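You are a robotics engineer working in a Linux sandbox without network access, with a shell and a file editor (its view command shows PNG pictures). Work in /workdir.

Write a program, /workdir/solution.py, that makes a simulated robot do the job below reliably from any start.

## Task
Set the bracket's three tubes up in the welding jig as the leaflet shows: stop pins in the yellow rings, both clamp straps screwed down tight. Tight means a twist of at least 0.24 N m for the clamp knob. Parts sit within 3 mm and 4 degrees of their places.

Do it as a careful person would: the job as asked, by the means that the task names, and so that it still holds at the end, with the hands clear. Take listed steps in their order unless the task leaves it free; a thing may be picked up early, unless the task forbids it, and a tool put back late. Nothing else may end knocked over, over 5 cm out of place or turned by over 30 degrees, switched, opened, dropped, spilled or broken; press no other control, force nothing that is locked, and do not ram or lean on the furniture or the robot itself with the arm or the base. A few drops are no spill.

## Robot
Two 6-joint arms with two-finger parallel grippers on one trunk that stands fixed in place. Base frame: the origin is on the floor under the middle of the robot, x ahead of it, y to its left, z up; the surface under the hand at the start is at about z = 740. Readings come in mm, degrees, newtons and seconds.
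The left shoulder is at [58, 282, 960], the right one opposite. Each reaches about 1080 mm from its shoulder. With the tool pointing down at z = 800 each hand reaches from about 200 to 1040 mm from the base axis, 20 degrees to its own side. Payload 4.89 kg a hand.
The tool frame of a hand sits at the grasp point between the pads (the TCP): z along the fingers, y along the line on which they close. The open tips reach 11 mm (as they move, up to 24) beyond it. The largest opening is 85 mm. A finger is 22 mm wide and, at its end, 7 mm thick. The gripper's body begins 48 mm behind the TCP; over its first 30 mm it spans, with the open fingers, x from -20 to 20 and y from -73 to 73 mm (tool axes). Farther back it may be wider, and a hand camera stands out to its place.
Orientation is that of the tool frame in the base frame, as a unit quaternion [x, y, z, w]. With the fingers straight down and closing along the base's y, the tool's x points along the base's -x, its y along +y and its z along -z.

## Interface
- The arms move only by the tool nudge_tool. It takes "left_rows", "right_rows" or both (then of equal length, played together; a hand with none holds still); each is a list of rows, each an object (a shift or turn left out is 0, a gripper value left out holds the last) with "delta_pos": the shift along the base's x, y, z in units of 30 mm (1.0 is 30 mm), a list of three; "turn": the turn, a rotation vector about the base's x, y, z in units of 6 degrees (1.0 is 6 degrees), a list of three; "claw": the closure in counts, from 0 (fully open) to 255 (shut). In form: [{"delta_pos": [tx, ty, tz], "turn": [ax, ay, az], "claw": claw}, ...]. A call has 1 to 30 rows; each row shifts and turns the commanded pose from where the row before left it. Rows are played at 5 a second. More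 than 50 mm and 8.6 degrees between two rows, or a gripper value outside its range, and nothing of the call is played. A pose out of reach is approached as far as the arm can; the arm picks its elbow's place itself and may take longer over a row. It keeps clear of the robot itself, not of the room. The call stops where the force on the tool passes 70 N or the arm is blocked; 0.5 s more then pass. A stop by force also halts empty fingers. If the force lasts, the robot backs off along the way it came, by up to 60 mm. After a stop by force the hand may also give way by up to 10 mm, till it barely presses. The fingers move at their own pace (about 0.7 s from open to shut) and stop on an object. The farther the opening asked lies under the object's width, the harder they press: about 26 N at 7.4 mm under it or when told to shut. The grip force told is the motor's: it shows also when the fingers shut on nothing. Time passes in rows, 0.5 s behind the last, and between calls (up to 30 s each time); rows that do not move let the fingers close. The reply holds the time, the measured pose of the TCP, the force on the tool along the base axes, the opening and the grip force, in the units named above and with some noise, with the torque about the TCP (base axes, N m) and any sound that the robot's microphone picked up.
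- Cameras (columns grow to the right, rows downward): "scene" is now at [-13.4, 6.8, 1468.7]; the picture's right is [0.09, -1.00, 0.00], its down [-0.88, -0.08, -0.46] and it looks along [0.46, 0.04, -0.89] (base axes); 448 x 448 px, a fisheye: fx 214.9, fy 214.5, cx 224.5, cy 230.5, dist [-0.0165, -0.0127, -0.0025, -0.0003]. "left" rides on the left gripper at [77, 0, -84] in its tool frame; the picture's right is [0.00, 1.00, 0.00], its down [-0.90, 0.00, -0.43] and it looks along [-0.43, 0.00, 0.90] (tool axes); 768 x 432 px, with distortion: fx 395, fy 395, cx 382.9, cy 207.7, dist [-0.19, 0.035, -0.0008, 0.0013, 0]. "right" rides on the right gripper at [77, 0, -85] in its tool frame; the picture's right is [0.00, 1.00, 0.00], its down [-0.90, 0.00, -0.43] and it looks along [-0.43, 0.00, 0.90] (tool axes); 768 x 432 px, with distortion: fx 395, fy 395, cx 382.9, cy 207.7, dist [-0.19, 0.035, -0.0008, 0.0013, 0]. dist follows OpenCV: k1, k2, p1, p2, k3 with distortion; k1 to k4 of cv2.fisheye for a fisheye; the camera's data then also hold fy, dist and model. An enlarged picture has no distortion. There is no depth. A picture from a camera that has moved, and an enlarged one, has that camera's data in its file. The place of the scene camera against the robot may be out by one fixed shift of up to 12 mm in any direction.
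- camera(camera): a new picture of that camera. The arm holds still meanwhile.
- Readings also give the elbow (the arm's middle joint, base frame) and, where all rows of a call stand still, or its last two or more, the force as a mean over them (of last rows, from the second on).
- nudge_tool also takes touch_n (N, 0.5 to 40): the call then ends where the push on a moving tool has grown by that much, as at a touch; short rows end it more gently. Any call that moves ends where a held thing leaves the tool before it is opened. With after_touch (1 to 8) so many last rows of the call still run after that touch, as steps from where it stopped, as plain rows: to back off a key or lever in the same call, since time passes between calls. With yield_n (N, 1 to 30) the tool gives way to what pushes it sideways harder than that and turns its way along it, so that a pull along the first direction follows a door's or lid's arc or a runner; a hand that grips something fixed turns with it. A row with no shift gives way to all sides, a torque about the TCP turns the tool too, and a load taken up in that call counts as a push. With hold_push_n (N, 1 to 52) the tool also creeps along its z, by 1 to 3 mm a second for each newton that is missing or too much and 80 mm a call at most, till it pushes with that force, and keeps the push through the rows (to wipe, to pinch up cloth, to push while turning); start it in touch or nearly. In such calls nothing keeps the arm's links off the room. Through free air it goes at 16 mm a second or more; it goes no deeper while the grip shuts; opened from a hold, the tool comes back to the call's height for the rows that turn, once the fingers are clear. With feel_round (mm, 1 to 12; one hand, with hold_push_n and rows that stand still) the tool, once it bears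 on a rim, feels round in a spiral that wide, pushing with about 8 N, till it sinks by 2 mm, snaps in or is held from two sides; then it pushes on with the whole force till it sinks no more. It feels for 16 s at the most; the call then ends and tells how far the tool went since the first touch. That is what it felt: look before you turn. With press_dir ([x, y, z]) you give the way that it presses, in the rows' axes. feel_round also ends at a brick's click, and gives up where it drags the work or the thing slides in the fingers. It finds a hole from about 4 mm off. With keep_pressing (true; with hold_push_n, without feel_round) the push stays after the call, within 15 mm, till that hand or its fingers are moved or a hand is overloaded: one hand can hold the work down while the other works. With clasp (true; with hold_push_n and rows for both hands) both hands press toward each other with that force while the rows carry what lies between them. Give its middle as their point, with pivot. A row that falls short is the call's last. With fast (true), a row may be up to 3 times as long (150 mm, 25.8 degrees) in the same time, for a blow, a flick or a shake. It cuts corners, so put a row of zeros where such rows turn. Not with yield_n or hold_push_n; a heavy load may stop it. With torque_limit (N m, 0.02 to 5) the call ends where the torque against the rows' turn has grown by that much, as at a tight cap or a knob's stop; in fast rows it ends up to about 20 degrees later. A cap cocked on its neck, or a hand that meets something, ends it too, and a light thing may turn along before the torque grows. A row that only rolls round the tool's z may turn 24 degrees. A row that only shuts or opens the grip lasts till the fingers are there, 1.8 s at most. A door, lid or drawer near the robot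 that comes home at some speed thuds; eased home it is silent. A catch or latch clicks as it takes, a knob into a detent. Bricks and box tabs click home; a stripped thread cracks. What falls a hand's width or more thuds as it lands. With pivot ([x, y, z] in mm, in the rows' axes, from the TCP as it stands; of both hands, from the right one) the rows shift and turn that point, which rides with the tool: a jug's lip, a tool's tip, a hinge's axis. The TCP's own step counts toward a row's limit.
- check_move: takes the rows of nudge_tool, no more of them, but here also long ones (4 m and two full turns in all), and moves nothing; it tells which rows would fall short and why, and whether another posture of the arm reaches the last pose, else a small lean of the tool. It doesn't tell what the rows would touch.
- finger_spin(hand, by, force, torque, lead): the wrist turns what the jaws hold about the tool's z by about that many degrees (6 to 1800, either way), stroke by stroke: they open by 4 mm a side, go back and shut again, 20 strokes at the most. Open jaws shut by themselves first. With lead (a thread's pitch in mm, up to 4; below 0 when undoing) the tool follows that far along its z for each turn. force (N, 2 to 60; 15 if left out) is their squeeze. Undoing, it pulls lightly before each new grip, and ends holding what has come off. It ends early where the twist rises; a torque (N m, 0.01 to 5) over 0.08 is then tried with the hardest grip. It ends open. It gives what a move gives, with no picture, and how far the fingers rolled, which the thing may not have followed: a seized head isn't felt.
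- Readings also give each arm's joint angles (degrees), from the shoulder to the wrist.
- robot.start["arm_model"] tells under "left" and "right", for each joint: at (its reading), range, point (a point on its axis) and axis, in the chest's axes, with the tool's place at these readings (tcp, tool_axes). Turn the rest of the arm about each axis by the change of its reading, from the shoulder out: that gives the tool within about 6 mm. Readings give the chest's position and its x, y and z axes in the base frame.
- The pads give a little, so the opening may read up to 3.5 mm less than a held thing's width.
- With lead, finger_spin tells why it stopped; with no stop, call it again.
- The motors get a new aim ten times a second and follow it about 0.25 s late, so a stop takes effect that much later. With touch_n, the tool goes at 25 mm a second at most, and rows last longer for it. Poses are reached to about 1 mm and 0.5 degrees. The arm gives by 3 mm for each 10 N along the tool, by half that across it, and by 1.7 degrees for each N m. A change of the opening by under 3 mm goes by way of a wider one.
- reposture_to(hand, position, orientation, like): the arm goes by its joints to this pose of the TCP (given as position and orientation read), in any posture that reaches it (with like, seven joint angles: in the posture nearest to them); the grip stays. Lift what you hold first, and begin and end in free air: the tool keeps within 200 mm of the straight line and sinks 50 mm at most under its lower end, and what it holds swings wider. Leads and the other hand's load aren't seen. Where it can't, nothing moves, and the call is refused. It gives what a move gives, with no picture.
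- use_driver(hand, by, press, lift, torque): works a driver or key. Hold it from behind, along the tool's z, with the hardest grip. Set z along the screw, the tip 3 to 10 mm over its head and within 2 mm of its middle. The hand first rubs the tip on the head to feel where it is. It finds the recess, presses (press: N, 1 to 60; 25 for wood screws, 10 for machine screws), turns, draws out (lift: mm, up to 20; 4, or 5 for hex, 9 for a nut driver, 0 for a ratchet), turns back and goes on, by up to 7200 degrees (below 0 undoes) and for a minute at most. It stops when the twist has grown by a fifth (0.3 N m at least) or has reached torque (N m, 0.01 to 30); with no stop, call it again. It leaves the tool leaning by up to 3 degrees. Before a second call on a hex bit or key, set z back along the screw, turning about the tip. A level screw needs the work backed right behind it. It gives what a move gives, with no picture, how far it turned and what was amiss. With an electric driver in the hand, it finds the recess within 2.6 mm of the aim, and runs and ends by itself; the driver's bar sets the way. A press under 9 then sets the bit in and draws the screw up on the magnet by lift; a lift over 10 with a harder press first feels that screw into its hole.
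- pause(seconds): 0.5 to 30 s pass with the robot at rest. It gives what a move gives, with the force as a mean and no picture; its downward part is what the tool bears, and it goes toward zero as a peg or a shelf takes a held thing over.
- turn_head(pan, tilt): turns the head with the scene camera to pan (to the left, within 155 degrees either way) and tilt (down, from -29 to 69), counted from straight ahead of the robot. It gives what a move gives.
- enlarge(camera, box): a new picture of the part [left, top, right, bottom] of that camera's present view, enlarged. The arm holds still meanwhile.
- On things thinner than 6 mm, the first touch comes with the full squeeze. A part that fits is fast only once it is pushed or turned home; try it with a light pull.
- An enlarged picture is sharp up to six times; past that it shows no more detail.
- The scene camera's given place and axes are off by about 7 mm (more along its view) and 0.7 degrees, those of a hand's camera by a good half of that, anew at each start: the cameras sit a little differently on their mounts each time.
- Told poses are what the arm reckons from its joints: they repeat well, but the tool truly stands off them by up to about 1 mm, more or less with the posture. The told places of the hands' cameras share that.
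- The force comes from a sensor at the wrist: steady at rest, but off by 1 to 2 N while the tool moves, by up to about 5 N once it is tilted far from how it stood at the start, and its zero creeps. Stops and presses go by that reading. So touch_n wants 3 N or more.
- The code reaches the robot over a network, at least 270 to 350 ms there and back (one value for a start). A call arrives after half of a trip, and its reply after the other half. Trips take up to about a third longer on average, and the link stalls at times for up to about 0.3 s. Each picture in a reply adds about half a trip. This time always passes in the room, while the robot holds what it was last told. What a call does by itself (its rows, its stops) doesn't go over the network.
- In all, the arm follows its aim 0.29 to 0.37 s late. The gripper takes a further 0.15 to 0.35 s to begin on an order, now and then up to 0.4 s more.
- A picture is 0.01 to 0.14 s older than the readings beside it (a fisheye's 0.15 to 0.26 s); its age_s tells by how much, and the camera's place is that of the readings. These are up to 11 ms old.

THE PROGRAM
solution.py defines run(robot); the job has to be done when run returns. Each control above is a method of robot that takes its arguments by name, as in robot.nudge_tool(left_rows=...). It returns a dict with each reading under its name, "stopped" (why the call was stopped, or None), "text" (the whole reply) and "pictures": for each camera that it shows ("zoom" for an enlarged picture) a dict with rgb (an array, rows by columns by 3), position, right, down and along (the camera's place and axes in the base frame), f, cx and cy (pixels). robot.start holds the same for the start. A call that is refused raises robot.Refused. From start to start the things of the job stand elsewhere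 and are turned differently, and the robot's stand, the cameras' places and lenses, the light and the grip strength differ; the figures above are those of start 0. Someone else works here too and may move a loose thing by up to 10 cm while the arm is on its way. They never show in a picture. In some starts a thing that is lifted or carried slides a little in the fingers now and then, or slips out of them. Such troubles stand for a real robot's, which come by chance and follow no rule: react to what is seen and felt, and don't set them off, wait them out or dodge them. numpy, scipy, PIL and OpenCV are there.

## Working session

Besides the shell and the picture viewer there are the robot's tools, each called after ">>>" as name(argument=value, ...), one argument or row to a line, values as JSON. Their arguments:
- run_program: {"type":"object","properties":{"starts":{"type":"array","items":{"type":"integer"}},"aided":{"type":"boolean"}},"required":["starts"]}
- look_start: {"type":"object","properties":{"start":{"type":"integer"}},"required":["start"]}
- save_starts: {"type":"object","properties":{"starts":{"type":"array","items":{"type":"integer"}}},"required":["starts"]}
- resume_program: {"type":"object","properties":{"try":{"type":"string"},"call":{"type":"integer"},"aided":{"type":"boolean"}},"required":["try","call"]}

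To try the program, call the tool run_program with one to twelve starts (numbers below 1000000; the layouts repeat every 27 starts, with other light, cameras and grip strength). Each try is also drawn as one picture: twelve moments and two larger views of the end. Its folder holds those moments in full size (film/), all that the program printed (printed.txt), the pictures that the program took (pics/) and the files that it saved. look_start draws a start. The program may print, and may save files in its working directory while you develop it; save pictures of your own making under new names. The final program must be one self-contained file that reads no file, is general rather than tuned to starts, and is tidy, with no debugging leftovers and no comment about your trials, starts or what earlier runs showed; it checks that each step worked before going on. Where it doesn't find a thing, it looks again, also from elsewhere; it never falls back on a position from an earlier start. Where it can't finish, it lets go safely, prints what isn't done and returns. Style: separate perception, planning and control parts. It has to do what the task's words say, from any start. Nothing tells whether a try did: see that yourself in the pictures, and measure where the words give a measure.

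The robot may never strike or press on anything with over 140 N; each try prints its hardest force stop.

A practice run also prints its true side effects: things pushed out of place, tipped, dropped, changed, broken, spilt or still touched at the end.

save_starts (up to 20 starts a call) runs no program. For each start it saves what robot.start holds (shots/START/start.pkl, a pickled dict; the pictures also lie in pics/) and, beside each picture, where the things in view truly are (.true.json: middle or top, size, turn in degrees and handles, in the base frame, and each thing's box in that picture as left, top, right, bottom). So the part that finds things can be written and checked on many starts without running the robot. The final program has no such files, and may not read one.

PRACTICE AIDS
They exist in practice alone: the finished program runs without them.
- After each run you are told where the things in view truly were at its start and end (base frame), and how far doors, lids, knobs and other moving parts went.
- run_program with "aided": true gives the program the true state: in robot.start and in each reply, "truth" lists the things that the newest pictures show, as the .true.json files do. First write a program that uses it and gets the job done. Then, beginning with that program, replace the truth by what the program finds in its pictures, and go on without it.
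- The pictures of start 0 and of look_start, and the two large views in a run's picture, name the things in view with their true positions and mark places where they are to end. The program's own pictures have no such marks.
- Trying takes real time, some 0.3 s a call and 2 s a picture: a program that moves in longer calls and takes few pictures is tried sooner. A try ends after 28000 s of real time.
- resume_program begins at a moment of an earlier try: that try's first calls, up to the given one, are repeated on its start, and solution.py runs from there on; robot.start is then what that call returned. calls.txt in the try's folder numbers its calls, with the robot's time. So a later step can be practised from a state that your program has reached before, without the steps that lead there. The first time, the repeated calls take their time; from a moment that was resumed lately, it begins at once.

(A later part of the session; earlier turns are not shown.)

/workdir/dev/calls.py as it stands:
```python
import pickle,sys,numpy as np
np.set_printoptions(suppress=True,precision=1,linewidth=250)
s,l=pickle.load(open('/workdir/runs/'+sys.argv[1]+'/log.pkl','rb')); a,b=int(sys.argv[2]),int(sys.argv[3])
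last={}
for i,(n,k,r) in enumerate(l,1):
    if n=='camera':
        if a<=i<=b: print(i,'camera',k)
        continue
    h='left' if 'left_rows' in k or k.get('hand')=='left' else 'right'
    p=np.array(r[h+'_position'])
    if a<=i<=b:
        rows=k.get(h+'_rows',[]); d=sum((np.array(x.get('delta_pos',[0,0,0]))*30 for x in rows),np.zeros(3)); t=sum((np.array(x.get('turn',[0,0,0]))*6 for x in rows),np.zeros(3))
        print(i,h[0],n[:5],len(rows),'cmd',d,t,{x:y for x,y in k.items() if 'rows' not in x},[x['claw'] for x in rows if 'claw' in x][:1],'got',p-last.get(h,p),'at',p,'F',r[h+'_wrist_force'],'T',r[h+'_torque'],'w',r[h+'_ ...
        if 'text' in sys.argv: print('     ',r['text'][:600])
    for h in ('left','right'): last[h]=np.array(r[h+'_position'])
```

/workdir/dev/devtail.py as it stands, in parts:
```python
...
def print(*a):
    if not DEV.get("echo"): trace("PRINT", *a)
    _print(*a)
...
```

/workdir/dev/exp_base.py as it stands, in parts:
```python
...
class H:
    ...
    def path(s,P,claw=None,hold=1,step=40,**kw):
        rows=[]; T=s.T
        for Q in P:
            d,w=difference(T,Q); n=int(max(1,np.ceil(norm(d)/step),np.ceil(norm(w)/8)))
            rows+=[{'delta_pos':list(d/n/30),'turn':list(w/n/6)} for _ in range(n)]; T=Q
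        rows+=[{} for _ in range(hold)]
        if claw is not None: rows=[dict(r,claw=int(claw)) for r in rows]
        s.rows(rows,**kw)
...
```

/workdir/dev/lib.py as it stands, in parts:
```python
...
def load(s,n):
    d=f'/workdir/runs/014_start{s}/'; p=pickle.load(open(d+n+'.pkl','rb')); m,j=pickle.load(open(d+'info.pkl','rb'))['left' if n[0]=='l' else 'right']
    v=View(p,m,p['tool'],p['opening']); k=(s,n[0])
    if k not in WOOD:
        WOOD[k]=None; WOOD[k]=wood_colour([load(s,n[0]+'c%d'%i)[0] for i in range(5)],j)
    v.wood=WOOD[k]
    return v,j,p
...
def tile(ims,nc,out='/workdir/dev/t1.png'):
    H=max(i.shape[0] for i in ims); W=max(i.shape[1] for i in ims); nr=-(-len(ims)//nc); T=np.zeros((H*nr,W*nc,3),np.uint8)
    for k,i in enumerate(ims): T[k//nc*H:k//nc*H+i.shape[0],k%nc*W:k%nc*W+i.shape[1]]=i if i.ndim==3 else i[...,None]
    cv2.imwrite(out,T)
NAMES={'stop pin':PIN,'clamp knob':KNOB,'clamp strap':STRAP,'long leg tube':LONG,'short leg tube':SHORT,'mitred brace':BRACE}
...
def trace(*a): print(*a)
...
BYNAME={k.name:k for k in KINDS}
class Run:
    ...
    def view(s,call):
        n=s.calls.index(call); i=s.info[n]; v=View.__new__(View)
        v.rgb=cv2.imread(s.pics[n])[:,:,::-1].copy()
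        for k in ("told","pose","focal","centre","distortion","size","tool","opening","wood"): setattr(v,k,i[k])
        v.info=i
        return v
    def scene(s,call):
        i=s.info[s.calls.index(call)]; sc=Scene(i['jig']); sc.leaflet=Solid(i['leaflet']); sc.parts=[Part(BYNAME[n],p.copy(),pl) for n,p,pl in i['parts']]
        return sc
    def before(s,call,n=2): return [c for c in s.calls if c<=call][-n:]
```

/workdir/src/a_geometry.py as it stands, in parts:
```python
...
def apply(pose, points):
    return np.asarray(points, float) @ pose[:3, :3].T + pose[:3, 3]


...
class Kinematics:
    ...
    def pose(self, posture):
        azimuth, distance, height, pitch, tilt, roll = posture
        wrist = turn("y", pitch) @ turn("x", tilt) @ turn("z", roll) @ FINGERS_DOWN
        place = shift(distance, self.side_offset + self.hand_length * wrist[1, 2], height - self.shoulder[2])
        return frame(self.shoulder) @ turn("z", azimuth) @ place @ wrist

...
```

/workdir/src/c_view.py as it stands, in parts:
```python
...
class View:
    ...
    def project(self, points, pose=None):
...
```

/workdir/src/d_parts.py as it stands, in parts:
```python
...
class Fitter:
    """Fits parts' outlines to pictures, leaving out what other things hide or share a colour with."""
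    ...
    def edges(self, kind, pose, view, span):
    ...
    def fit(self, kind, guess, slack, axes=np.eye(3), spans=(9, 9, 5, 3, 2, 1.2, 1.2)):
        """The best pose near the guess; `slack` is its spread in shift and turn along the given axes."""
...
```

>>> run_program(
  starts=[67,68,69,70,71,72,73,74],
  aided=true,
)

```text
start 67: the program ran to its end; ended at 1385 s after 503 calls; force stops 0; side effects: none; picture: runs/027_start67/film.png
truly, at the start (base frame, mm): long leg tube middle [822.0, 262.0, 752.0], turned 173.0 degrees; short leg tube middle [896.0, 486.0, 752.0], turned 152.0 degrees; mitred brace middle [819.0, 388.0, 752.0], turned -5.0 degrees; stop pin middle [859.0, -335.0, 764.0], turned 45.0 degrees; stop pin middle [888.0, -263.0, 764.0], turned -83.0 degrees; stop pin middle [1094.0, -167.0, 764.0], turned -17.0 degrees; clamp strap middle [809.0, -170.0, 758.0], turned -4.0 degrees; clamp strap middle [808.0, -262.0, 758.0], turned 1.0 degrees; clamp knob middle [768.0, -408.0, 752.0], turned -100.0 degrees; clamp knob middle [905.0, -163.0, 752.0], turned 46.0 degrees
truly, at the end (base frame, mm): long leg tube middle [938.0, 37.0, 768.0], turned 90.0 degrees; short leg tube middle [838.0, 150.0, 768.0], turned 179.0 degrees; mitred brace middle [881.0, 93.0, 768.0], turned -44.0 degrees; stop pin middle [813.0, 175.0, 766.0], turned 80.0 degrees; stop pin middle [963.0, -25.0, 766.0], turned -50.0 degrees; stop pin middle [863.0, 75.0, 766.0], turned 13.0 degrees; clamp strap middle [779.0, 112.0, 785.0], turned 90.0 degrees; clamp strap middle [900.0, -57.0, 785.0], turned 0.0 degrees; clamp knob middle [778.0, 112.0, 801.0], turned -106.0 degrees; clamp knob middle [900.0, -57.0, 801.0], turned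 14.0 degrees
The bracket is set up and both knobs are tight.

start 68: the program ran to its end; ended at 1387 s after 504 calls; force stops 0; side effects: none; picture: runs/027_start68/film.png
truly, at the start (base frame, mm): long leg tube middle [862.0, 262.0, 752.0], turned -3.0 degrees; short leg tube middle [729.0, 470.0, 752.0], turned -122.0 degrees; mitred brace middle [912.0, 340.0, 752.0], turned 162.0 degrees; stop pin middle [687.0, -32.0, 752.0], turned 86.0 degrees; stop pin middle [714.0, -214.0, 764.0], turned 34.0 degrees; stop pin middle [919.0, -143.0, 764.0], turned -176.0 degrees; clamp strap middle [808.0, -185.0, 758.0], turned 0.0 degrees; clamp strap middle [845.0, -290.0, 744.0], turned -22.0 degrees; clamp knob middle [861.0, -383.0, 752.0], turned -45.0 degrees; clamp knob middle [794.0, -386.0, 752.0], turned -9.0 degrees
truly, at the end (base frame, mm): long leg tube middle [938.0, 37.0, 768.0], turned -90.0 degrees; short leg tube middle [838.0, 150.0, 768.0], turned 180.0 degrees; mitred brace middle [881.0, 93.0, 768.0], turned -46.0 degrees; stop pin middle [863.0, 75.0, 766.0], turned -73.0 degrees; stop pin middle [963.0, -25.0, 766.0], turned 64.0 degrees; stop pin middle [813.0, 175.0, 766.0], turned -153.0 degrees; clamp strap middle [900.0, -58.0, 785.0], turned 0.0 degrees; clamp strap middle [778.0, 113.0, 785.0], turned -90.0 degrees; clamp knob middle [900.0, -57.0, 801.0], turned -57.0 degrees; clamp knob middle [778.0, 112.0, 801.0], turned -8.0 degrees
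The bracket is set up and both knobs are tight.

start 69: the program ran to its end; ended at 1333 s after 488 calls; force stops 0; side effects: none; picture: runs/027_start69/film.png
truly, at the start (base frame, mm): long leg tube middle [872.0, 281.0, 752.0], turned 7.0 degrees; short leg tube middle [782.0, 479.0, 752.0], turned 12.0 degrees; mitred brace middle [771.0, 360.0, 752.0], turned -13.0 degrees; stop pin middle [806.0, -133.0, 764.0], turned 176.0 degrees; stop pin middle [879.0, -342.0, 764.0], turned 154.0 degrees; stop pin middle [901.0, -173.0, 764.0], turned 73.0 degrees; clamp strap middle [803.0, -177.0, 758.0], turned 4.0 degrees; clamp strap middle [741.0, -252.0, 753.0], turned -26.0 degrees; clamp knob middle [1048.0, -316.0, 752.0], turned -124.0 degrees; clamp knob middle [821.0, -394.0, 752.0], turned 99.0 degrees
truly, at the end (base frame, mm): long leg tube middle [938.0, 37.0, 768.0], turned -90.0 degrees; short leg tube middle [838.0, 150.0, 768.0], turned 0.0 degrees; mitred brace middle [881.0, 93.0, 768.0], turned -45.0 degrees; stop pin middle [863.0, 75.0, 766.0], turned 63.0 degrees; stop pin middle [813.0, 175.0, 766.0], turned -166.0 degrees; stop pin middle [964.0, -25.0, 766.0], turned 100.0 degrees; clamp strap middle [900.0, -58.0, 785.0], turned 1.0 degrees; clamp strap middle [778.0, 111.0, 785.0], turned 90.0 degrees; clamp knob middle [778.0, 112.0, 801.0], turned -138.0 degrees; clamp knob middle [900.0, -57.0, 801.0], turned 88.0 degrees
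The bracket is set up and both knobs are tight.

start 70: the program ran to its end; ended at 1246 s after 453 calls; force stops 0; side effects: none; picture: runs/027_start70/film.png
truly, at the start (base frame, mm): long leg tube middle [818.0, 309.0, 752.0], turned -171.0 degrees; short leg tube middle [978.0, 478.0, 752.0], turned -91.0 degrees; mitred brace middle [829.0, 422.0, 752.0], turned 1.0 degrees; stop pin middle [982.0, 19.0, 764.0], turned 16.0 degrees; stop pin middle [714.0, -289.0, 764.0], turned -117.0 degrees; stop pin middle [644.0, -166.0, 764.0], turned 56.0 degrees; clamp strap middle [703.0, -91.0, 744.0], turned -10.0 degrees; clamp strap middle [758.0, -195.0, 758.0], turned 0.0 degrees; clamp knob middle [612.0, -57.0, 752.0], turned -123.0 degrees; clamp knob middle [845.0, -104.0, 752.0], turned 91.0 degrees
truly, at the end (base frame, mm): long leg tube middle [888.0, 84.0, 768.0], turned 90.0 degrees; short leg tube middle [788.0, 200.0, 768.0], turned 180.0 degrees; mitred brace middle [831.0, 143.0, 768.0], turned -45.0 degrees; stop pin middle [763.0, 225.0, 766.0], turned 22.0 degrees; stop pin middle [813.0, 124.0, 766.0], turned -69.0 degrees; stop pin middle [914.0, 25.0, 766.0], turned 81.0 degrees; clamp strap middle [729.0, 162.0, 785.0], turned 90.0 degrees; clamp strap middle [851.0, -7.0, 785.0], turned 0.0 degrees; clamp knob middle [728.0, 162.0, 801.0], turned -156.0 degrees; clamp knob middle [851.0, -7.0, 801.0], turned 56.0 degrees
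Trouble: the short tube slipped out of the fingers.
The bracket is set up and both knobs are tight.

start 71: the program ran to its end; ended at 1199 s after 445 calls; force stops 0; side effects: none; picture: runs/027_start71/film.png
truly, at the start (base frame, mm): long leg tube middle [815.0, 217.0, 752.0], turned -13.0 degrees; short leg tube middle [733.0, 382.0, 752.0], turned -24.0 degrees; mitred brace middle [834.0, 301.0, 752.0], turned -1.0 degrees; stop pin middle [635.0, 34.0, 764.0], turned 149.0 degrees; stop pin middle [982.0, -81.0, 764.0], turned 173.0 degrees; stop pin middle [975.0, -308.0, 764.0], turned -155.0 degrees; clamp strap middle [709.0, -185.0, 744.0], turned -19.0 degrees; clamp strap middle [754.0, -296.0, 758.0], turned 3.0 degrees; clamp knob middle [655.0, -298.0, 752.0], turned 140.0 degrees; clamp knob middle [821.0, -407.0, 752.0], turned 22.0 degrees
truly, at the end (base frame, mm): long leg tube middle [888.0, -13.0, 768.0], turned -90.0 degrees; short leg tube middle [788.0, 100.0, 768.0], turned 0.0 degrees; mitred brace middle [831.0, 43.0, 768.0], turned -45.0 degrees; stop pin middle [813.0, 24.0, 766.0], turned 170.0 degrees; stop pin middle [763.0, 125.0, 766.0], turned -174.0 degrees; stop pin middle [913.0, -76.0, 766.0], turned -134.0 degrees; clamp strap middle [728.0, 63.0, 785.0], turned 90.0 degrees; clamp strap middle [851.0, -107.0, 785.0], turned 0.0 degrees; clamp knob middle [728.0, 62.0, 801.0], turned 135.0 degrees; clamp knob middle [850.0, -107.0, 801.0], turned 21.0 degrees
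Trouble: the long tube has been moved.
Trouble: the long tube is no longer where it was.
The bracket is set up and both knobs are tight.

start 72: the program ran to its end; ended at 1189 s after 434 calls; force stops 0; side effects: none; picture: runs/027_start72/film.png
truly, at the start (base frame, mm): long leg tube middle [854.0, 147.0, 752.0], turned -20.0 degrees; short leg tube middle [972.0, 381.0, 752.0], turned -149.0 degrees; mitred brace middle [791.0, 251.0, 752.0], turned 17.0 degrees; stop pin middle [735.0, -422.0, 764.0], turned 89.0 degrees; stop pin middle [632.0, -216.0, 764.0], turned -111.0 degrees; stop pin middle [838.0, -265.0, 764.0], turned -179.0 degrees; clamp strap middle [753.0, -244.0, 744.0], turned -4.0 degrees; clamp strap middle [758.0, -352.0, 758.0], turned -4.0 degrees; clamp knob middle [658.0, -400.0, 752.0], turned -165.0 degrees; clamp knob middle [808.0, -510.0, 752.0], turned 93.0 degrees
truly, at the end (base frame, mm): long leg tube middle [888.0, -63.0, 768.0], turned -90.0 degrees; short leg tube middle [788.0, 50.0, 768.0], turned 0.0 degrees; mitred brace middle [831.0, -6.0, 768.0], turned -44.0 degrees; stop pin middle [913.0, -125.0, 766.0], turned 116.0 degrees; stop pin middle [763.0, 75.0, 766.0], turned -84.0 degrees; stop pin middle [813.0, -25.0, 766.0], turned -139.0 degrees; clamp strap middle [729.0, 13.0, 785.0], turned 90.0 degrees; clamp strap middle [851.0, -157.0, 785.0], turned 0.0 degrees; clamp knob middle [851.0, -157.0, 801.0], turned -166.0 degrees; clamp knob middle [728.0, 13.0, 801.0], turned 91.0 degrees
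The bracket is set up and both knobs are tight.

start 73: the program ran to its end; ended at 1234 s after 435 calls; force stops 0; side effects: none; picture: runs/027_start73/film.png
truly, at the start (base frame, mm): long leg tube middle [860.0, 202.0, 752.0], turned -14.0 degrees; short leg tube middle [842.0, 411.0, 752.0], turned 40.0 degrees; mitred brace middle [898.0, 276.0, 752.0], turned -177.0 degrees; stop pin middle [812.0, -369.0, 764.0], turned -116.0 degrees; stop pin middle [641.0, -230.0, 764.0], turned 180.0 degrees; stop pin middle [738.0, -351.0, 764.0], turned 156.0 degrees; clamp strap middle [751.0, -219.0, 758.0], turned 4.0 degrees; clamp strap middle [758.0, -293.0, 758.0], turned 8.0 degrees; clamp knob middle [862.0, -201.0, 752.0], turned 47.0 degrees
truly, at the end (base frame, mm): long leg tube middle [888.0, -13.0, 768.0], turned -90.0 degrees; short leg tube middle [788.0, 100.0, 768.0], turned 0.0 degrees; mitred brace middle [832.0, 43.0, 768.0], turned -45.0 degrees; stop pin middle [763.0, 125.0, 766.0], turned -77.0 degrees; stop pin middle [914.0, -75.0, 766.0], turned -169.0 degrees; stop pin middle [813.0, 24.0, 766.0], turned 161.0 degrees; clamp strap middle [850.0, -107.0, 785.0], turned 0.0 degrees; clamp strap middle [728.0, 63.0, 785.0], turned 90.0 degrees; clamp knob middle [728.0, 62.0, 801.0], turned 40.0 degrees; clamp knob middle [850.0, -107.0, 801.0], turned -123.0 degrees
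Trouble: the stop pin is no longer where it was.
The bracket is set up and both knobs are tight.

start 74: the program ran to its end; ended at 1219 s after 448 calls; force stops 0; side effects: none; picture: runs/027_start74/film.png
truly, at the start (base frame, mm): long leg tube middle [815.0, 467.0, 752.0], turned -167.0 degrees; short leg tube middle [839.0, 354.0, 752.0], turned -7.0 degrees; mitred brace middle [806.0, 217.0, 752.0], turned 13.0 degrees; stop pin middle [642.0, -69.0, 752.0], turned -89.0 degrees; stop pin middle [824.0, -359.0, 764.0], turned 62.0 degrees; stop pin middle [991.0, -134.0, 764.0], turned 122.0 degrees; clamp strap middle [759.0, -244.0, 758.0], turned -4.0 degrees; clamp strap middle [756.0, -290.0, 758.0], turned 2.0 degrees; clamp knob middle [1082.0, -347.0, 752.0], turned 113.0 degrees; clamp knob middle [641.0, -152.0, 752.0], turned -132.0 degrees
truly, at the end (base frame, mm): long leg tube middle [888.0, -13.0, 768.0], turned 90.0 degrees; short leg tube middle [788.0, 100.0, 768.0], turned 0.0 degrees; mitred brace middle [831.0, 44.0, 768.0], turned -44.0 degrees; stop pin middle [813.0, 25.0, 766.0], turned 125.0 degrees; stop pin middle [913.0, -75.0, 766.0], turned 81.0 degrees; stop pin middle [763.0, 125.0, 766.0], turned 147.0 degrees; clamp strap middle [728.0, 62.0, 785.0], turned 90.0 degrees; clamp strap middle [850.0, -106.0, 785.0], turned 0.0 degrees; clamp knob middle [728.0, 62.0, 801.0], turned 95.0 degrees; clamp knob middle [850.0, -107.0, 801.0], turned -155.0 degrees
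The bracket is set up and both knobs are tight.
```

```bash
cd /workdir && grep -n "long tube\|short tube\|PRINT\|STOP\|in hand\|placed" runs/027_start70/trace.txt | sed -n 5,40p | cut -c1-200; python dev/sum.py 027 | cut -c1-230 | grep -v "sits .* True" | head -80
```

```text
13:[74] in hand True 0.99 [-0.1 -0.  -0.2] [-0.  -0.1 -0. ] jig [-0.2  0.2 -0.4] TRUE-this [ 1.  -0.1  0.3] yaw 0 tilt 0
14:[79] STOP stopped in row 3 (left hand): it sank and bears again, or is held from two sides; the commanded pose is now the measured one
15:[79] placed [-0.8  0.2  0.1] [1.6 0.  0.7]
17:[86] == long tube 219.8
18:[92] pick long tube [817.7 308.4 752.5] 0 left True 2.1 tilt 0 corr [-0.3  0.4  0.2] 1.0 TRUE-this [ 0.6  0.2 -0.2] yaw 0 tilt 0
20:[99] in hand True 0.83 [-0.3  0.  -0.2] [-0.4 -0.1 -0.4] jig [-0.4  0.4 -0.1] TRUE-this [ 0.3 -0.8  0.3] yaw 0 tilt 0
21:[108] placed [ 0.2 -0.3  1.8] [ 0.  -0.2 -1.5]
22:[115] sits long tube True 0.96 [ 0.6 -2.2 -0.8] [0.  0.4 0.1] TRUE-this [ 0.  -2.7  0. ] yaw 0 tilt 0
23:[115] == short tube 287.1
24:[122] pick short tube [977.6 478.3 752.5] 0 left True 11.2 tilt 20 corr [-0.  -1.3  0.1] 0.97 TRUE-this [ 0.4  1.  -0. ] yaw -0 tilt 0
26:[128] STOP stopped in row 11 (left hand): the held thing left the tool; the commanded pose is now the measured one
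27:[128] PRINT Trouble: the short tube slipped out of the fingers.
28:[131] == short tube 328.0
29:[141] pick short tube [940.4 448.6 752.5] 0 left True 3.2 tilt 0 corr [-0.   0.   0.1] 0.97 TRUE-this [ 0.7 -0.6 -0. ] yaw -0 tilt 90
31:[148] in hand True 0.85 [-0.  -0.2  0.1] [0.1 0.  0. ] jig [-0.1  0.2 -0.2] TRUE-this [ 0.1 -0.3 -0. ] yaw 0 tilt 90
32:[157] placed [-0.4  0.1  0.4] [-0.2 -0.7 -1.9]
33:[164] sits short tube True 0.92 [-0.8 -0.1 -0.6] [-2.7 -0.6 -0.2] TRUE-this [-0.2  0.6  0. ] yaw 0 tilt 90
37:[176] in hand True 0.81 [-0.2  0.  -0. ] [ 0.3  0.3 -0. ] jig [-0.1  0.4 -0.2] TRUE-this [ 0.7 -0.4 -0.4] yaw 0 tilt 0
38:[186] placed [-0.6  0.1  0.5] [-0.5 -3.4  2.8]
43:[207] in hand True 1.0 [0.1 0.2 0.2] [-0.1  0.1  0. ] jig [0.1 0.  0.7] TRUE-this [-0.6 -0.3 -0.1] yaw 0 tilt 1
44:[211] placed [ 0.6  0.1 -0.1] [ 1.1 -0.1  1.4]
46:[219] == strap on the long tube 534.9
49:[233] in hand True 1.0 [ 0.2 -0.3  0.1] [ 0.   0.1 -0.1] jig [ 0.5 -0.2  0.9] TRUE-this [-0.2  0.9 -0.1] yaw 0 tilt 0
50:[237] placed [ 0.5 -0.  -0.6] [0.6 0.4 0.5]
52:[244] == strap on the short tube 596.4
55:[257] in hand True 0.99 [-0.3 -0.1  0.1] [-0.2 -0.  -0. ] jig [ 0.1 -0.1  0.3] TRUE-this [ 0.1  0.2 -0.1] yaw 0 tilt 0
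56:[260] placed [ 0.7  0.2 -0.2] [-0.1  0.7 -0.4]
60:[271] sits long tube True 0.89 [ 1.3 -2.   1. ] [-0.2 -0.   0.2] TRUE-this [ 0.  -2.7  0. ] yaw 0 tilt 0
61:[271] sits short tube True 0.92 [-2.4  0.6  0.5] [-0.  -0.4 -0.2] TRUE-this [-0.2  0.6  0. ] yaw 0 tilt 90
66:[271] == knob on the long tube's strap 664.5
69:[285] in hand True 0.85 [-0.4  0.1 -3.6] [-0.  -0.1 -2.2] jig [ 0.5 -0.   0.7] TRUE-this [-1.2 -0.2  0.9] yaw 0 tilt 0
70:[290] placed [ 0.8  0.5 -0.6] [ 0.7  0.  -0.1]
94:[357] == knob on the short tube's strap 939.3
97:[371] in hand True 0.95 [ 0.1 -0.3 -0.2] [ 0.1  0.1 -1.1] jig [-0.1  0.4 -0.3] TRUE-this [0.4 0.1 0.1] yaw 0 tilt 0
98:[375] placed [ 0.1 -0.   0.8] [0.4 0.2 0.4]
127:[448] sits long tube True 0.95 [ 0.9 -3.  -0.4] [0.3 1.  0.4] TRUE-this [ 0.  -2.7  0. ] yaw 0 tilt 0
===== 027_start67
[74] placed [0.1 0.2 2. ] [1.3 0.  0.3]
[123] in hand False 0.53 [-0.2 -0.  -0.6] [-0.1 -0.  -0.2] jig [ 0.2  0.4 -0.1] TRUE-this [-0.4 -0.7  0.6] yaw 0 tilt 0
   screw 2172:-0.19 0.14 0.31 0.25 0.37 0.59 Fmax 6
   screw 2174:-0.15 0.19 0.22 0.29 0.35 0.37 0.47 Fmax 5
[503] PRINT The bracket is set up and both knobs are tight.
===== 027_start68
[124] close True 0.74 [ 0.  69.8  0.  70.6] [ 0.   0.2 -0.9]
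[128] in hand True 0.65 [ 0.1  0.  -1.3] [-0.   0.  -0.1] jig [0.4 0.6 0.6] TRUE-this [-0.9 -1.   1.1] yaw -0 tilt 0
[167] placed [-0.6  1.1  2.5] [-0.2  0.  -2.4]
[224] in hand True 0.94 [-0.6 -0.8 -4. ] [ 0.2 -0.1  0. ] jig [-0.1  0.4  0.1] TRUE-this [ 0.1 -0.6  5.4] yaw 0 tilt 0
[228] placed [ 0.5  0.3 -5. ] [-1.3  2.   2. ]
[304] in hand True 0.94 [ 0.6 -0.3  0.2] [-0.   0.1  2.7] jig [-0.6 -0.4  0.3] TRUE-this [-0.5  0.1  0.2] yaw 0 tilt 0
   screw 2169:-0.19 0.19 0.22 0.30 0.32 0.53 Fmax 7
[424] in hand True 0.84 [ 0.  -0.3 -0.1] [ 0.1 -0.2 -5. ] jig [ 0.1  0.1 -0.1] TRUE-this [-0.8 -0.1  0.1] yaw 0 tilt 0
   screw 2166:-0.11 0.18 0.18 0.23 0.09 0.20 0.25 0.38 0.37 0.53 Fmax 9
[504] PRINT The bracket is set up and both knobs are tight.
===== 027_start69
[188] placed [-1.7  1.2  0.9] [-0.1 -4.5  0. ]
[243] STOP stopped in row 3 (right hand): it sank and bears again, or is held from two sides
[257] pick clamp strap [ 740.2 -251.9  753. ] 12 right True 1.9 tilt 12 corr [-0.3  0.1  0.1] 0.97 TRUE-this [ 1.  -0.2 -0.1] yaw -0 tilt 10
[267] placed [ 0.  -0.8  2.8] [0.1 0.3 0.6]
   screw 2170:-0.20 0.07 0.24 0.25 0.35 0.51 Fmax 10
[412] in hand True 0.92 [0.  0.6 0.5] [-0.  -0.1 -4.9] jig [-0.5  0.1  0.8] TRUE-this [-0.5 -0.7  0.5] yaw 0 tilt 1
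   screw 2168:-0.15 0.11 0.14 0.27 0.32 0.41 0.38 0.53 Fmax 7
[488] PRINT The bracket is set up and both knobs are tight.
===== 027_start70
[79] STOP stopped in row 3 (left hand): it sank and bears again, or is held from two sides
[128] STOP stopped in row 11 (left hand): the held thing left the tool
[128] PRINT Trouble: the short tube slipped out of the fingers.
[285] in hand True 0.85 [-0.4  0.1 -3.6] [-0.  -0.1 -2.2] jig [ 0.5 -0.   0.7] TRUE-this [-1.2 -0.2  0.9] yaw 0 tilt 0
   screw 2178:-0.22 0.23 0.34 0.28 0.18 0.06 0.40 0.46 Fmax 5
   screw 2168:-0.15 0.19 0.09 0.26 0.30 0.31 0.23 0.07 0.35 0.41 0.38 0.47 Fmax 4
[453] PRINT The bracket is set up and both knobs are tight.
===== 027_start71
[97] close False 0.59 [  0.  102.7   0.  102.7] [ 0.9  3.8 -0.6]
[97] PRINT Trouble: the long tube has been moved.
[103] PRINT Trouble: the long tube is no longer where it was.
[154] placed [-0.1 -0.5  2.4] [-0.7 -2.3 -1.9]
   screw 2176:-0.20 0.24 0.27 0.23 0.34 0.38 0.51 Fmax 5
[367] in hand True 0.86 [-0.2 -0.1 -0.2] [0.  0.  6.5] jig [-0.1 -0.5 -0.4] TRUE-this [-0.4 -0.2  0.5] yaw 0 tilt 0
   screw 2170:-0.16 0.22 0.23 0.27 0.36 0.41 0.46 Fmax 5
[445] PRINT The bracket is set up and both knobs are tight.
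===== 027_start72
[102] in hand True 0.72 [ 0.2 -0.  -3.1] [-1.   0.1 -0.9] jig [ 0.2 -0.  -0.1] TRUE-this [-0.4 -1.1  4.5] yaw 1 tilt 0
[112] placed [ 0.2  0.9 -3.4] [-0.2  1.  -2.9]
[247] in hand True 1.0 [-0.1  1.   0.2] [-0.  -0.   0.1] jig [-0.2  0.6  0.4] TRUE-this [-0.1 -1.7  0.5] yaw -0 tilt 0
[277] in hand True 0.99 [0.4 0.6 0.2] [-0.1  0.   0.5] jig [-0.1  0.3  0.8] TRUE-this [-1.  -1.6  0.6] yaw 0 tilt 0
   screw 2170:-0.11 0.13 0.15 0.27 0.31 0.42 Fmax 12
   screw 2169:-0.13 0.08 0.22 0.04 0.19 0.20 0.31 0.36 0.30 0.64 Fmax 7
[434] PRINT The bracket is set up and both knobs are tight.
===== 027_start73
[72] PRINT Trouble: the stop pin is no longer where it was.
[142] in hand True 0.95 [ 0.  -0.1  0.2] [ 0.   0.3 -0.1] jig [ 0.8 -0.1  0.6] TRUE-this [-1.5  0.6 -0.7] yaw -0 tilt 1
   screw 2181:-0.19 0.14 0.24 0.25 0.34 0.51 Fmax 6
   screw 2170:-0.15 0.16 0.18 0.25 0.26 0.34 0.38 0.47 Fmax 5
[435] PRINT The bracket is set up and both knobs are tight.
===== 027_start74
[104] in hand True 0.69 [ 0.1  0.  -0.6] [ 0.2  0.  -0.2] jig [0. 0. 1.] TRUE-this [-0.3  1.2 -0.8] yaw 0 tilt 0
[121] placed [-0.1 -1.9 -1.3] [-2.1  1.5 -4. ]
[195] pick stop pin [634.9 -68.7 753.1] 0 left True 12.3 tilt 50 corr [ 3.  -0.5 -0.2] 0.88 TRUE-this [-2.9  0.  -0.9] yaw 0 tilt 90
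[208] placed [ 0.3 -0.  -2.8] [-0.3 -0.9  0.7]
   screw 2187:-0.22 0.26 0.34 0.43 Fmax 10
   screw 2174:-0.15 0.17 0.19 0.21 0.13 0.11 0.25 0.28 0.37 0.41 0.51 Fmax 8
[448] PRINT The bracket is set up and both knobs are tight.
```

```bash
cd /workdir && python dev/calls.py 027_start70 99 116 | cut -c1-230; cat > /tmp/q.py <<'EOF'
import pickle, numpy as np
st,log=pickle.load(open('runs/027_start70/log.pkl','rb'))
for i in range(98,116):
    n,kw,o=log[i]
    for t in o.get('truth') or []:
        if 'long' in t['name']: print(i+1,n,t['centre'],t['yaw'],t['tilt'],t['foot_top_z'])
EOF
python /tmp/q.py; ls runs/027_start70/pics | sed -n 20,45p
```

```text
99 camera {'camera': 'left'}
100 l nudge 2 cmd [-0.1  0.3  0.3] [0.5 0.  0.1] {} [] got [ 0.1 -0.1 -0.3] at [882.2  74.5 861.1] F [-0.1, -0.1, -3.2] T [0.02, 0.0, -0.01] w 24.7 j6 -75.6 
101 l nudge 2 cmd [ -0.2   0.4 -37.6] [0.1 0.  0.1] {} [] got [ -0.4   1.  -37.8] at [881.8  75.5 823.3] F [0.0, -0.8, -2.6] T [0.13, 0.0, 0.01] w 24.7 j6 -75.7 
102 l nudge 22 cmd [  0.   0. -52.] [0. 0. 0.] {'touch_n': 6.0} [] got [ -0.2  -0.4 -40. ] at [881.6  75.1 783.3] F [0.0, -0.7, -2.0] T [-0.04, -0.04, 0.02] w 24.7 j6 -75.8 row 18 (left hand): the force on the tool changed
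103 l nudge 2 cmd [ 0.  -0.9  0.6] [0.3 0.1 0.1] {} [] got [ 0.5 -1.   0.9] at [882.1  74.1 784.2] F [-0.2, 0.4, -1.4] T [-0.22, -0.06, 0.02] w 24.7 j6 -75.6 
104 l nudge 15 cmd [20.4 -0.1  0.3] [ 0.   0.  -0.2] {'touch_n': 7.0} [] got [ 6.6  0.4 -0.6] at [888.7  74.5 783.6] F [-1.6, 0.0, -2.6] T [-0.07, -0.11, -0.01] w 24.7 j6 -75.5 row 8 (left hand): the force on the tool changed 
105 l nudge 2 cmd [-0.9  0.   0.3] [-0.  -0.2 -0.1] {} [] got [-0.8 -0.1  1. ] at [887.9  74.4 784.6] F [-0.8, 0.2, -2.5] T [-0.12, -0.04, 0.04] w 24.7 j6 -75.8 
106 l nudge 19 cmd [ 0.1 26.2  0.7] [ 0.4 -0.2 -0.4] {'touch_n': 7.0} [] got [-0.3 10.9  0.8] at [887.6  85.3 785.4] F [0.0, -0.6, -3.1] T [0.08, 0.0, 0.02] w 24.7 j6 -76.5 row 10 (left hand): the force on the tool changed
107 l nudge 8 cmd [7. 7. 0.] [0. 0. 0.] {'touch_n': 10.0} [] got [ 0.9  1.  -0.1] at [888.5  86.3 785.3] F [-1.3, -0.3, -0.2] T [0.09, 0.0, -0.01] w 24.7 j6 -76.2 row 5 (left hand): the force on the tool changed 
108 l nudge 3 cmd [ 0.  0. -3.] [ 0. -0. -0.] {'touch_n': 4.0} [] got [-0.3  0.1  0. ] at [888.2  86.4 785.3] F [0.0, -0.2, -1.5] T [-0.1, 0.06, -0.03] w 24.7 j6 -76.3 row 3 (left hand): the force on the tool changed 
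109 l nudge 1 cmd [0. 0. 0.] [0. 0. 0.] {} [154] got [0.1 0.  0. ] at [888.3  86.4 785.3] F [-0.4, -0.5, -0.2] T [0.07, -0.08, 0.0] w 33.5 j6 -76.3 
110 l nudge 7 cmd [ 0.1 -0.5 25. ] [ 0.  -0.   0.2] {'touch_n': 10.0} [] got [ 0.4 -1.  25. ] at [888.7  85.4 810.3] F [0.0, 0.0, -0.6] T [-0.02, -0.01, -0.01] w 33.5 j6 -76.3 
111 l nudge 2 cmd [ 0.4 -1.1 30. ] [-0. -0. -0.] {} [] got [ 0.7 -0.9 30.1] at [889.4  84.5 840.4] F [0.2, -0.1, -0.8] T [0.02, 0.04, -0.01] w 33.5 j6 -76.2 
112 l nudge 14 cmd [  1.2 -11.4  55.6] [ -1.5 -10.3  75.3] {} [0] got [  0.3 -11.5  56.2] at [889.7  73.  896.6] F [-0.5, 0.3, -0.4] T [-0.05, -0.07, -0.01] w 85.3 j6 1.1 
113 camera {'camera': 'left'}
114 l nudge 28 cmd [-8.6 29.5 -0.5] [  -9.3    7.5 -164.3] {} [0] got [-7.6 29.6  1.3] at [882.1 102.6 897.9] F [0.1, -0.8, -0.4] T [0.11, 0.02, -0.02] w 85.3 j6 -169.2 
115 camera {'camera': 'left'}
116 l nudge 25 cmd [ 98.8 349.6 -33.8] [  8.7 -11.7 150.1] {} [0] got [ 98.1 349.8 -33.6] at [980.2 452.4 864.3] F [-0.4, -0.3, 0.5] T [0.0, -0.04, -0.01] w 85.3 j6 -37.8 
99 camera [882.0, 74.0, 846.0] 90.0 0 [834.0, 859.0]
100 nudge_tool [882.0, 74.0, 846.0] 90.0 1 [832.0, 860.0]
101 nudge_tool [882.0, 76.0, 808.0] 90.0 1 [795.0, 822.0]
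102 nudge_tool [882.0, 75.0, 769.0] 90.0 0 [756.0, 781.0]
103 nudge_tool [882.0, 74.0, 769.0] 90.0 0 [756.0, 783.0]
104 nudge_tool [888.0, 75.0, 769.0] 90.0 0 [756.0, 782.0]
105 nudge_tool [888.0, 74.0, 770.0] 90.0 1 [756.0, 783.0]
106 nudge_tool [887.0, 84.0, 769.0] 90.0 0 [756.0, 781.0]
107 nudge_tool [888.0, 84.0, 769.0] 90.0 0 [756.0, 781.0]
108 nudge_tool [888.0, 85.0, 769.0] 90.0 0 [756.0, 781.0]
109 nudge_tool [888.0, 84.0, 768.0] 90.0 0 [756.0, 781.0]
110 nudge_tool [888.0, 84.0, 768.0] 90.0 0 [756.0, 781.0]
111 nudge_tool [888.0, 84.0, 768.0] 90.0 0 [756.0, 781.0]
112 nudge_tool [888.0, 84.0, 768.0] 90.0 0 [756.0, 781.0]
113 camera [888.0, 84.0, 768.0] 90.0 0 [756.0, 781.0]
114 nudge_tool [888.0, 84.0, 768.0] 90.0 0 [756.0, 781.0]
115 camera [888.0, 84.0, 768.0] 90.0 0 [756.0, 781.0]
116 nudge_tool [888.0, 84.0, 768.0] 90.0 0 [756.0, 781.0]
019_right.png
026_left.json
026_left.png
028_left.json
028_left.png
031_left.json
031_left.png
034_left.json
034_left.png
036_left.json
036_left.png
041_left.json
041_left.png
043_left.json
043_left.png
048_left.json
048_left.png
050_left.json
050_left.png
054_left.json
054_left.png
057_left.json
057_left.png
059_left.json
059_left.png
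065_left.json
```

```bash
cd /workdir && cat dev/lib.py | head -60; cat > /tmp/q.py <<'EOF'
exec(open('/workdir/dev/lib.py').read())
R=Run('027_start70'); ims=[]
for c in (99,113,115):
    v=R.view(c); sc=R.scene(c); im=v.rgb[:,:,::-1].copy()
    p=v.project(apply(sc.jig,(80,110,15))); x,y=np.clip(p.round().astype(int),[70,50],[698,382])
    ims.append(im); ims.append(cv2.resize(im[y-50:y+50,x-70:x+70],(768,432),interpolation=cv2.INTER_CUBIC))
tile(ims,2)
EOF
python /tmp/q.py
```

```text
import sys,pickle,json,glob,time,os
for f in sorted(glob.glob('/workdir/src/*.py')): exec(compile(open(f).read(),f,'exec'))
np.set_printoptions(suppress=True,linewidth=200,precision=1)
WOOD={}
def load(s,n):
    d=f'/workdir/runs/014_start{s}/'; p=pickle.load(open(d+n+'.pkl','rb')); m,j=pickle.load(open(d+'info.pkl','rb'))['left' if n[0]=='l' else 'right']
    v=View(p,m,p['tool'],p['opening']); k=(s,n[0])
    if k not in WOOD:
        WOOD[k]=None; WOOD[k]=wood_colour([load(s,n[0]+'c%d'%i)[0] for i in range(5)],j)
    v.wood=WOOD[k]
    return v,j,p
def wire(im,v,solid,col=(0,255,255),sc=1,off=(0,0)):
    P=solid.points; D=np.abs(P@solid.planes[:,:3].T+solid.planes[:,3])<0.02
    for i in range(len(P)):
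        for k in range(i):
            if (D[i]&D[k]).sum()>=2:
                X=P[i]+np.linspace(0,1,12)[:,None]*(P[k]-P[i])
                if (((X-v.eye)@v.pose[:3,2])<10).any(): continue
                q=(v.project(X)+0.5-off)*sc-0.5
                cv2.polylines(im,[np.round(q*16).astype(np.int32)],False,col,1,cv2.LINE_AA,4)
def big(v,sc=2): return cv2.resize(v.rgb[:,:,::-1],None,fx=sc,fy=sc,interpolation=cv2.INTER_CUBIC)
def tile(ims,nc,out='/workdir/dev/t1.png'):
    H=max(i.shape[0] for i in ims); W=max(i.shape[1] for i in ims); nr=-(-len(ims)//nc); T=np.zeros((H*nr,W*nc,3),np.uint8)
    for k,i in enumerate(ims): T[k//nc*H:k//nc*H+i.shape[0],k%nc*W:k%nc*W+i.shape[1]]=i if i.ndim==3 else i[...,None]
    cv2.imwrite(out,T)
NAMES={'stop pin':PIN,'clamp knob':KNOB,'clamp strap':STRAP,'long leg tube':LONG,'short leg tube':SHORT,'mitred brace':BRACE}
def true_pose(t):
    k=NAMES[t['name']]; c=np.array(t['centre'],float)
    if 'foot_top_z' in t and not t['tilt']: c[2]=np.mean(t['foot_top_z'])
    P=frame(c)@turn('z',t['yaw'])
    if k is PIN: P=P@shift(0,0,7)
    return k,P
def sil(v,solids,pose=np.eye(4)):
    m=np.zeros(v.rgb.shape[:2],np.uint8)
    for s in solids:
        X=apply(pose,s.skin(30) if norm(s.high-s.low)>60 else s.points)
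        if (((X-v.eye)@v.pose[:3,2])<10).any(): continue
        cv2.fillConvexPoly(m,cv2.convexHull(np.round(v.project(X)).astype(np.int32)),1)
    return m
def draw(im,v,kind,pose,sc=1,col=(255,0,255)):
    P,N,_=silhouette(kind,pose,v); q=(v.project(P)+0.5)*sc-0.5
    for x in q[v.inside(v.project(P))]: cv2.circle(im,tuple(np.round(x*16).astype(int).tolist()),10,col,-1,cv2.LINE_AA,4)
def err(part,truth):
    c=[(t,*true_pose(t)) for t in truth if NAMES.get(t['name']) is part.kind]
    X=apply(part.pose,(0,0,-7)) if part.kind is PIN else part.centre
    t,k,P=min(c,key=lambda e:norm(np.array(e[0]['centre'])-X)); ctr=np.array(t['centre'],float); ctr[2]=np.mean(t['foot_top_z'])
    lean=angle_between(part.pose[:3,2],UP); dy=wrapped(heading(part.pose[:3,0])-t['yaw']+18*(k is KNOB),{PIN:1e-9,KNOB:72,BRACE:360}.get(k,180))
    return f"{k.name[-5:]} {X-ctr} dyaw {dy:.1f} lean {lean:.0f}/{t['tilt']}"
def trace(*a): print(*a)
def truth_error(*a): return ''
BYNAME={k.name:k for k in KINDS}
class Run:
    def __init__(s,d):
        s.d=d if d[0]=='/' else '/workdir/runs/'+d; s.info=pickle.load(open(s.d+'/views.pkl','rb'))
        s.pics=[f for f in sorted(glob.glob(s.d+'/pics/*.png')) if '/000_' not in f]
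        s.calls=[i['call'] for i in s.info]
    def view(s,call):
        n=s.calls.index(call); i=s.info[n]; v=View.__new__(View)
        v.rgb=cv2.imread(s.pics[n])[:,:,::-1].copy()
        for k in ("told","pose","focal","centre","distortion","size","tool","opening","wood"): setattr(v,k,i[k])
```

View /workdir/dev/t1.png

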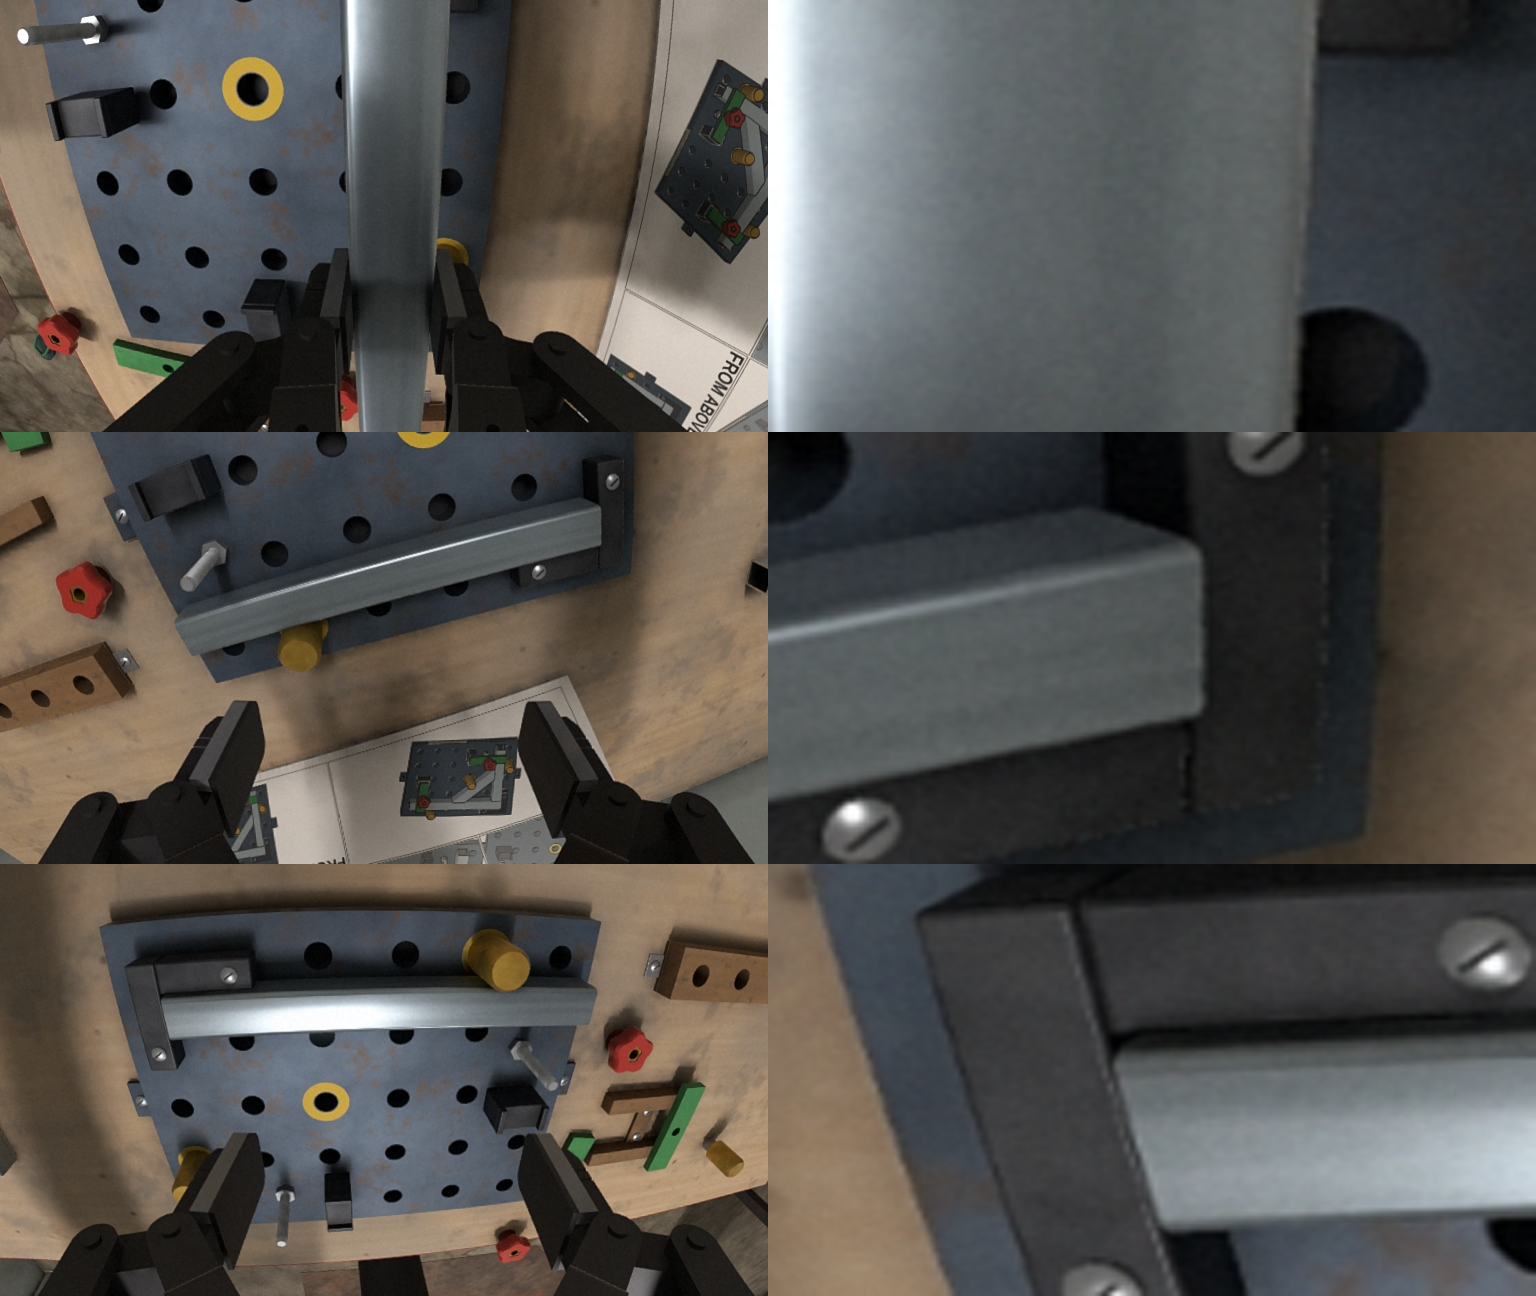

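```bash
cd /workdir && cat > dev/bias.py <<'EOF'
"""edge residuals of placed steel parts at their true pose, in the close views of the seat check"""
exec(open('/workdir/dev/lib.py').read())
import collections,re
acc=collections.defaultdict(list); fits=collections.defaultdict(list)
for d in sorted(glob.glob('/workdir/runs/'+sys.argv[1])):
    if not os.path.exists(d+'/views.pkl'): continue
    R=Run(d); L=open(d+'/trace.txt').read().splitlines()
    for a,l in zip(L,L[1:]):
        m=re.match(r'\[(\d+)\] sits (long tube|short tube|brace)',l)
        if not m or ' placed ' not in a: continue
        c=int(m[1]); k=BYNAME[m[2]]; V=[R.view(x) for x in R.before(c)]; sc=R.scene(c)
        part=[p for p in sc.parts if p.kind is k][0]
        ts=[t for t in V[-1].info['truth'] if NAMES.get(t['name']) is k]
        if not ts: continue
        F=Fitter(V,sc,part)
        m=F.fit(k,part.pose,[5,5,3,2,2,4],spans=(6,5,3,2,1.2,1.2))
        # the jig's true frame
        J=np.array([813+50*round((sc.jig[0,3]-813)/50),50*round(sc.jig[1,3]/50)])
        true=np.array(ts[0]['centre'][:2])-J+sc.jig[:2,3]
        fits[k.name].append([*(m.pose[:2,3]-part.pose[:2,3]),m.pose[2,3]-part.pose[2,3],*(true-part.pose[:2,3])])
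        for v in V:
            E=F.edges(k,part.pose,v,3); loc=E.normals@part.pose[:3,:3]
            ok=E.crossed&(E.lengths>0)&(E.offsets!=0)
            for name,s in (('+end',loc[:,0]>0.7),('-end',loc[:,0]<-0.7),('side',np.abs(loc[:,0])<0.3)):
                if (ok&s).sum()>3: acc[k.name,name].append((np.median(E.offsets[ok&s]),np.median(E.pixel[ok&s])))
for key in sorted(acc):
    A=np.array(acc[key]); print(key,len(A),'mean %.2f sd %.2f px %.2f'%(A[:,0].mean(),A[:,0].std(),A[:,1].mean()))
np.set_printoptions(precision=2)
for k,A in fits.items():
    A=np.array(A); print(k,len(A),'fit mean',A[:,:3].mean(0),'sd',A[:,:3].std(0),'min',A[:,:3].min(0),'max',A[:,:3].max(0),'true mean',A[:,3:].mean(0))
EOF
python dev/bias.py '02[567]_*'; python - <<'EOF'
import pickle
st,log=pickle.load(open('/workdir/runs/027_start70/log.pkl','rb'))
for i in (103,105,106): print(log[i][2]['stopped'])
EOF
```

```text
('brace', 'side') 48 mean -0.49 sd 0.23 px 0.50
('long tube', '+end') 48 mean 0.43 sd 0.75 px 0.61
('long tube', '-end') 48 mean -0.20 sd 0.38 px 0.62
('long tube', 'side') 48 mean -0.38 sd 0.46 px 0.56
('short tube', '-end') 48 mean 0.63 sd 0.28 px 0.52
('short tube', 'side') 48 mean -0.29 sd 0.26 px 0.51
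long tube 24 fit mean [ 0.17  0.15 -0.41] sd [0.57 0.56 0.34] min [-2.04 -2.17 -1.01] max [0.71 0.71 0.37] true mean [-0.12 -0.58]
short tube 24 fit mean [-1.27 -0.11 -0.57] sd [0.31 0.32 0.26] min [-2.06 -0.6  -1.05] max [-0.68  0.68 -0.05] true mean [-0.06 -0.52]
brace 24 fit mean [ 0.06  0.06 -0.94] sd [0.17 0.18 0.22] min [-0.42 -0.42 -1.42] max [ 0.34  0.35 -0.63] true mean [-0.6  -0.44]
stopped in row 8 (left hand): the force on the tool changed by as much as was asked; the commanded pose now lies on the row's line, as far along as the tool got
stopped in row 10 (left hand): the force on the tool changed by as much as was asked; the commanded pose now lies on the row's line, as far along as the tool got
stopped in row 5 (left hand): the force on the tool changed by as much as was asked; the commanded pose now lies on the row's line, as far along as the tool got
```

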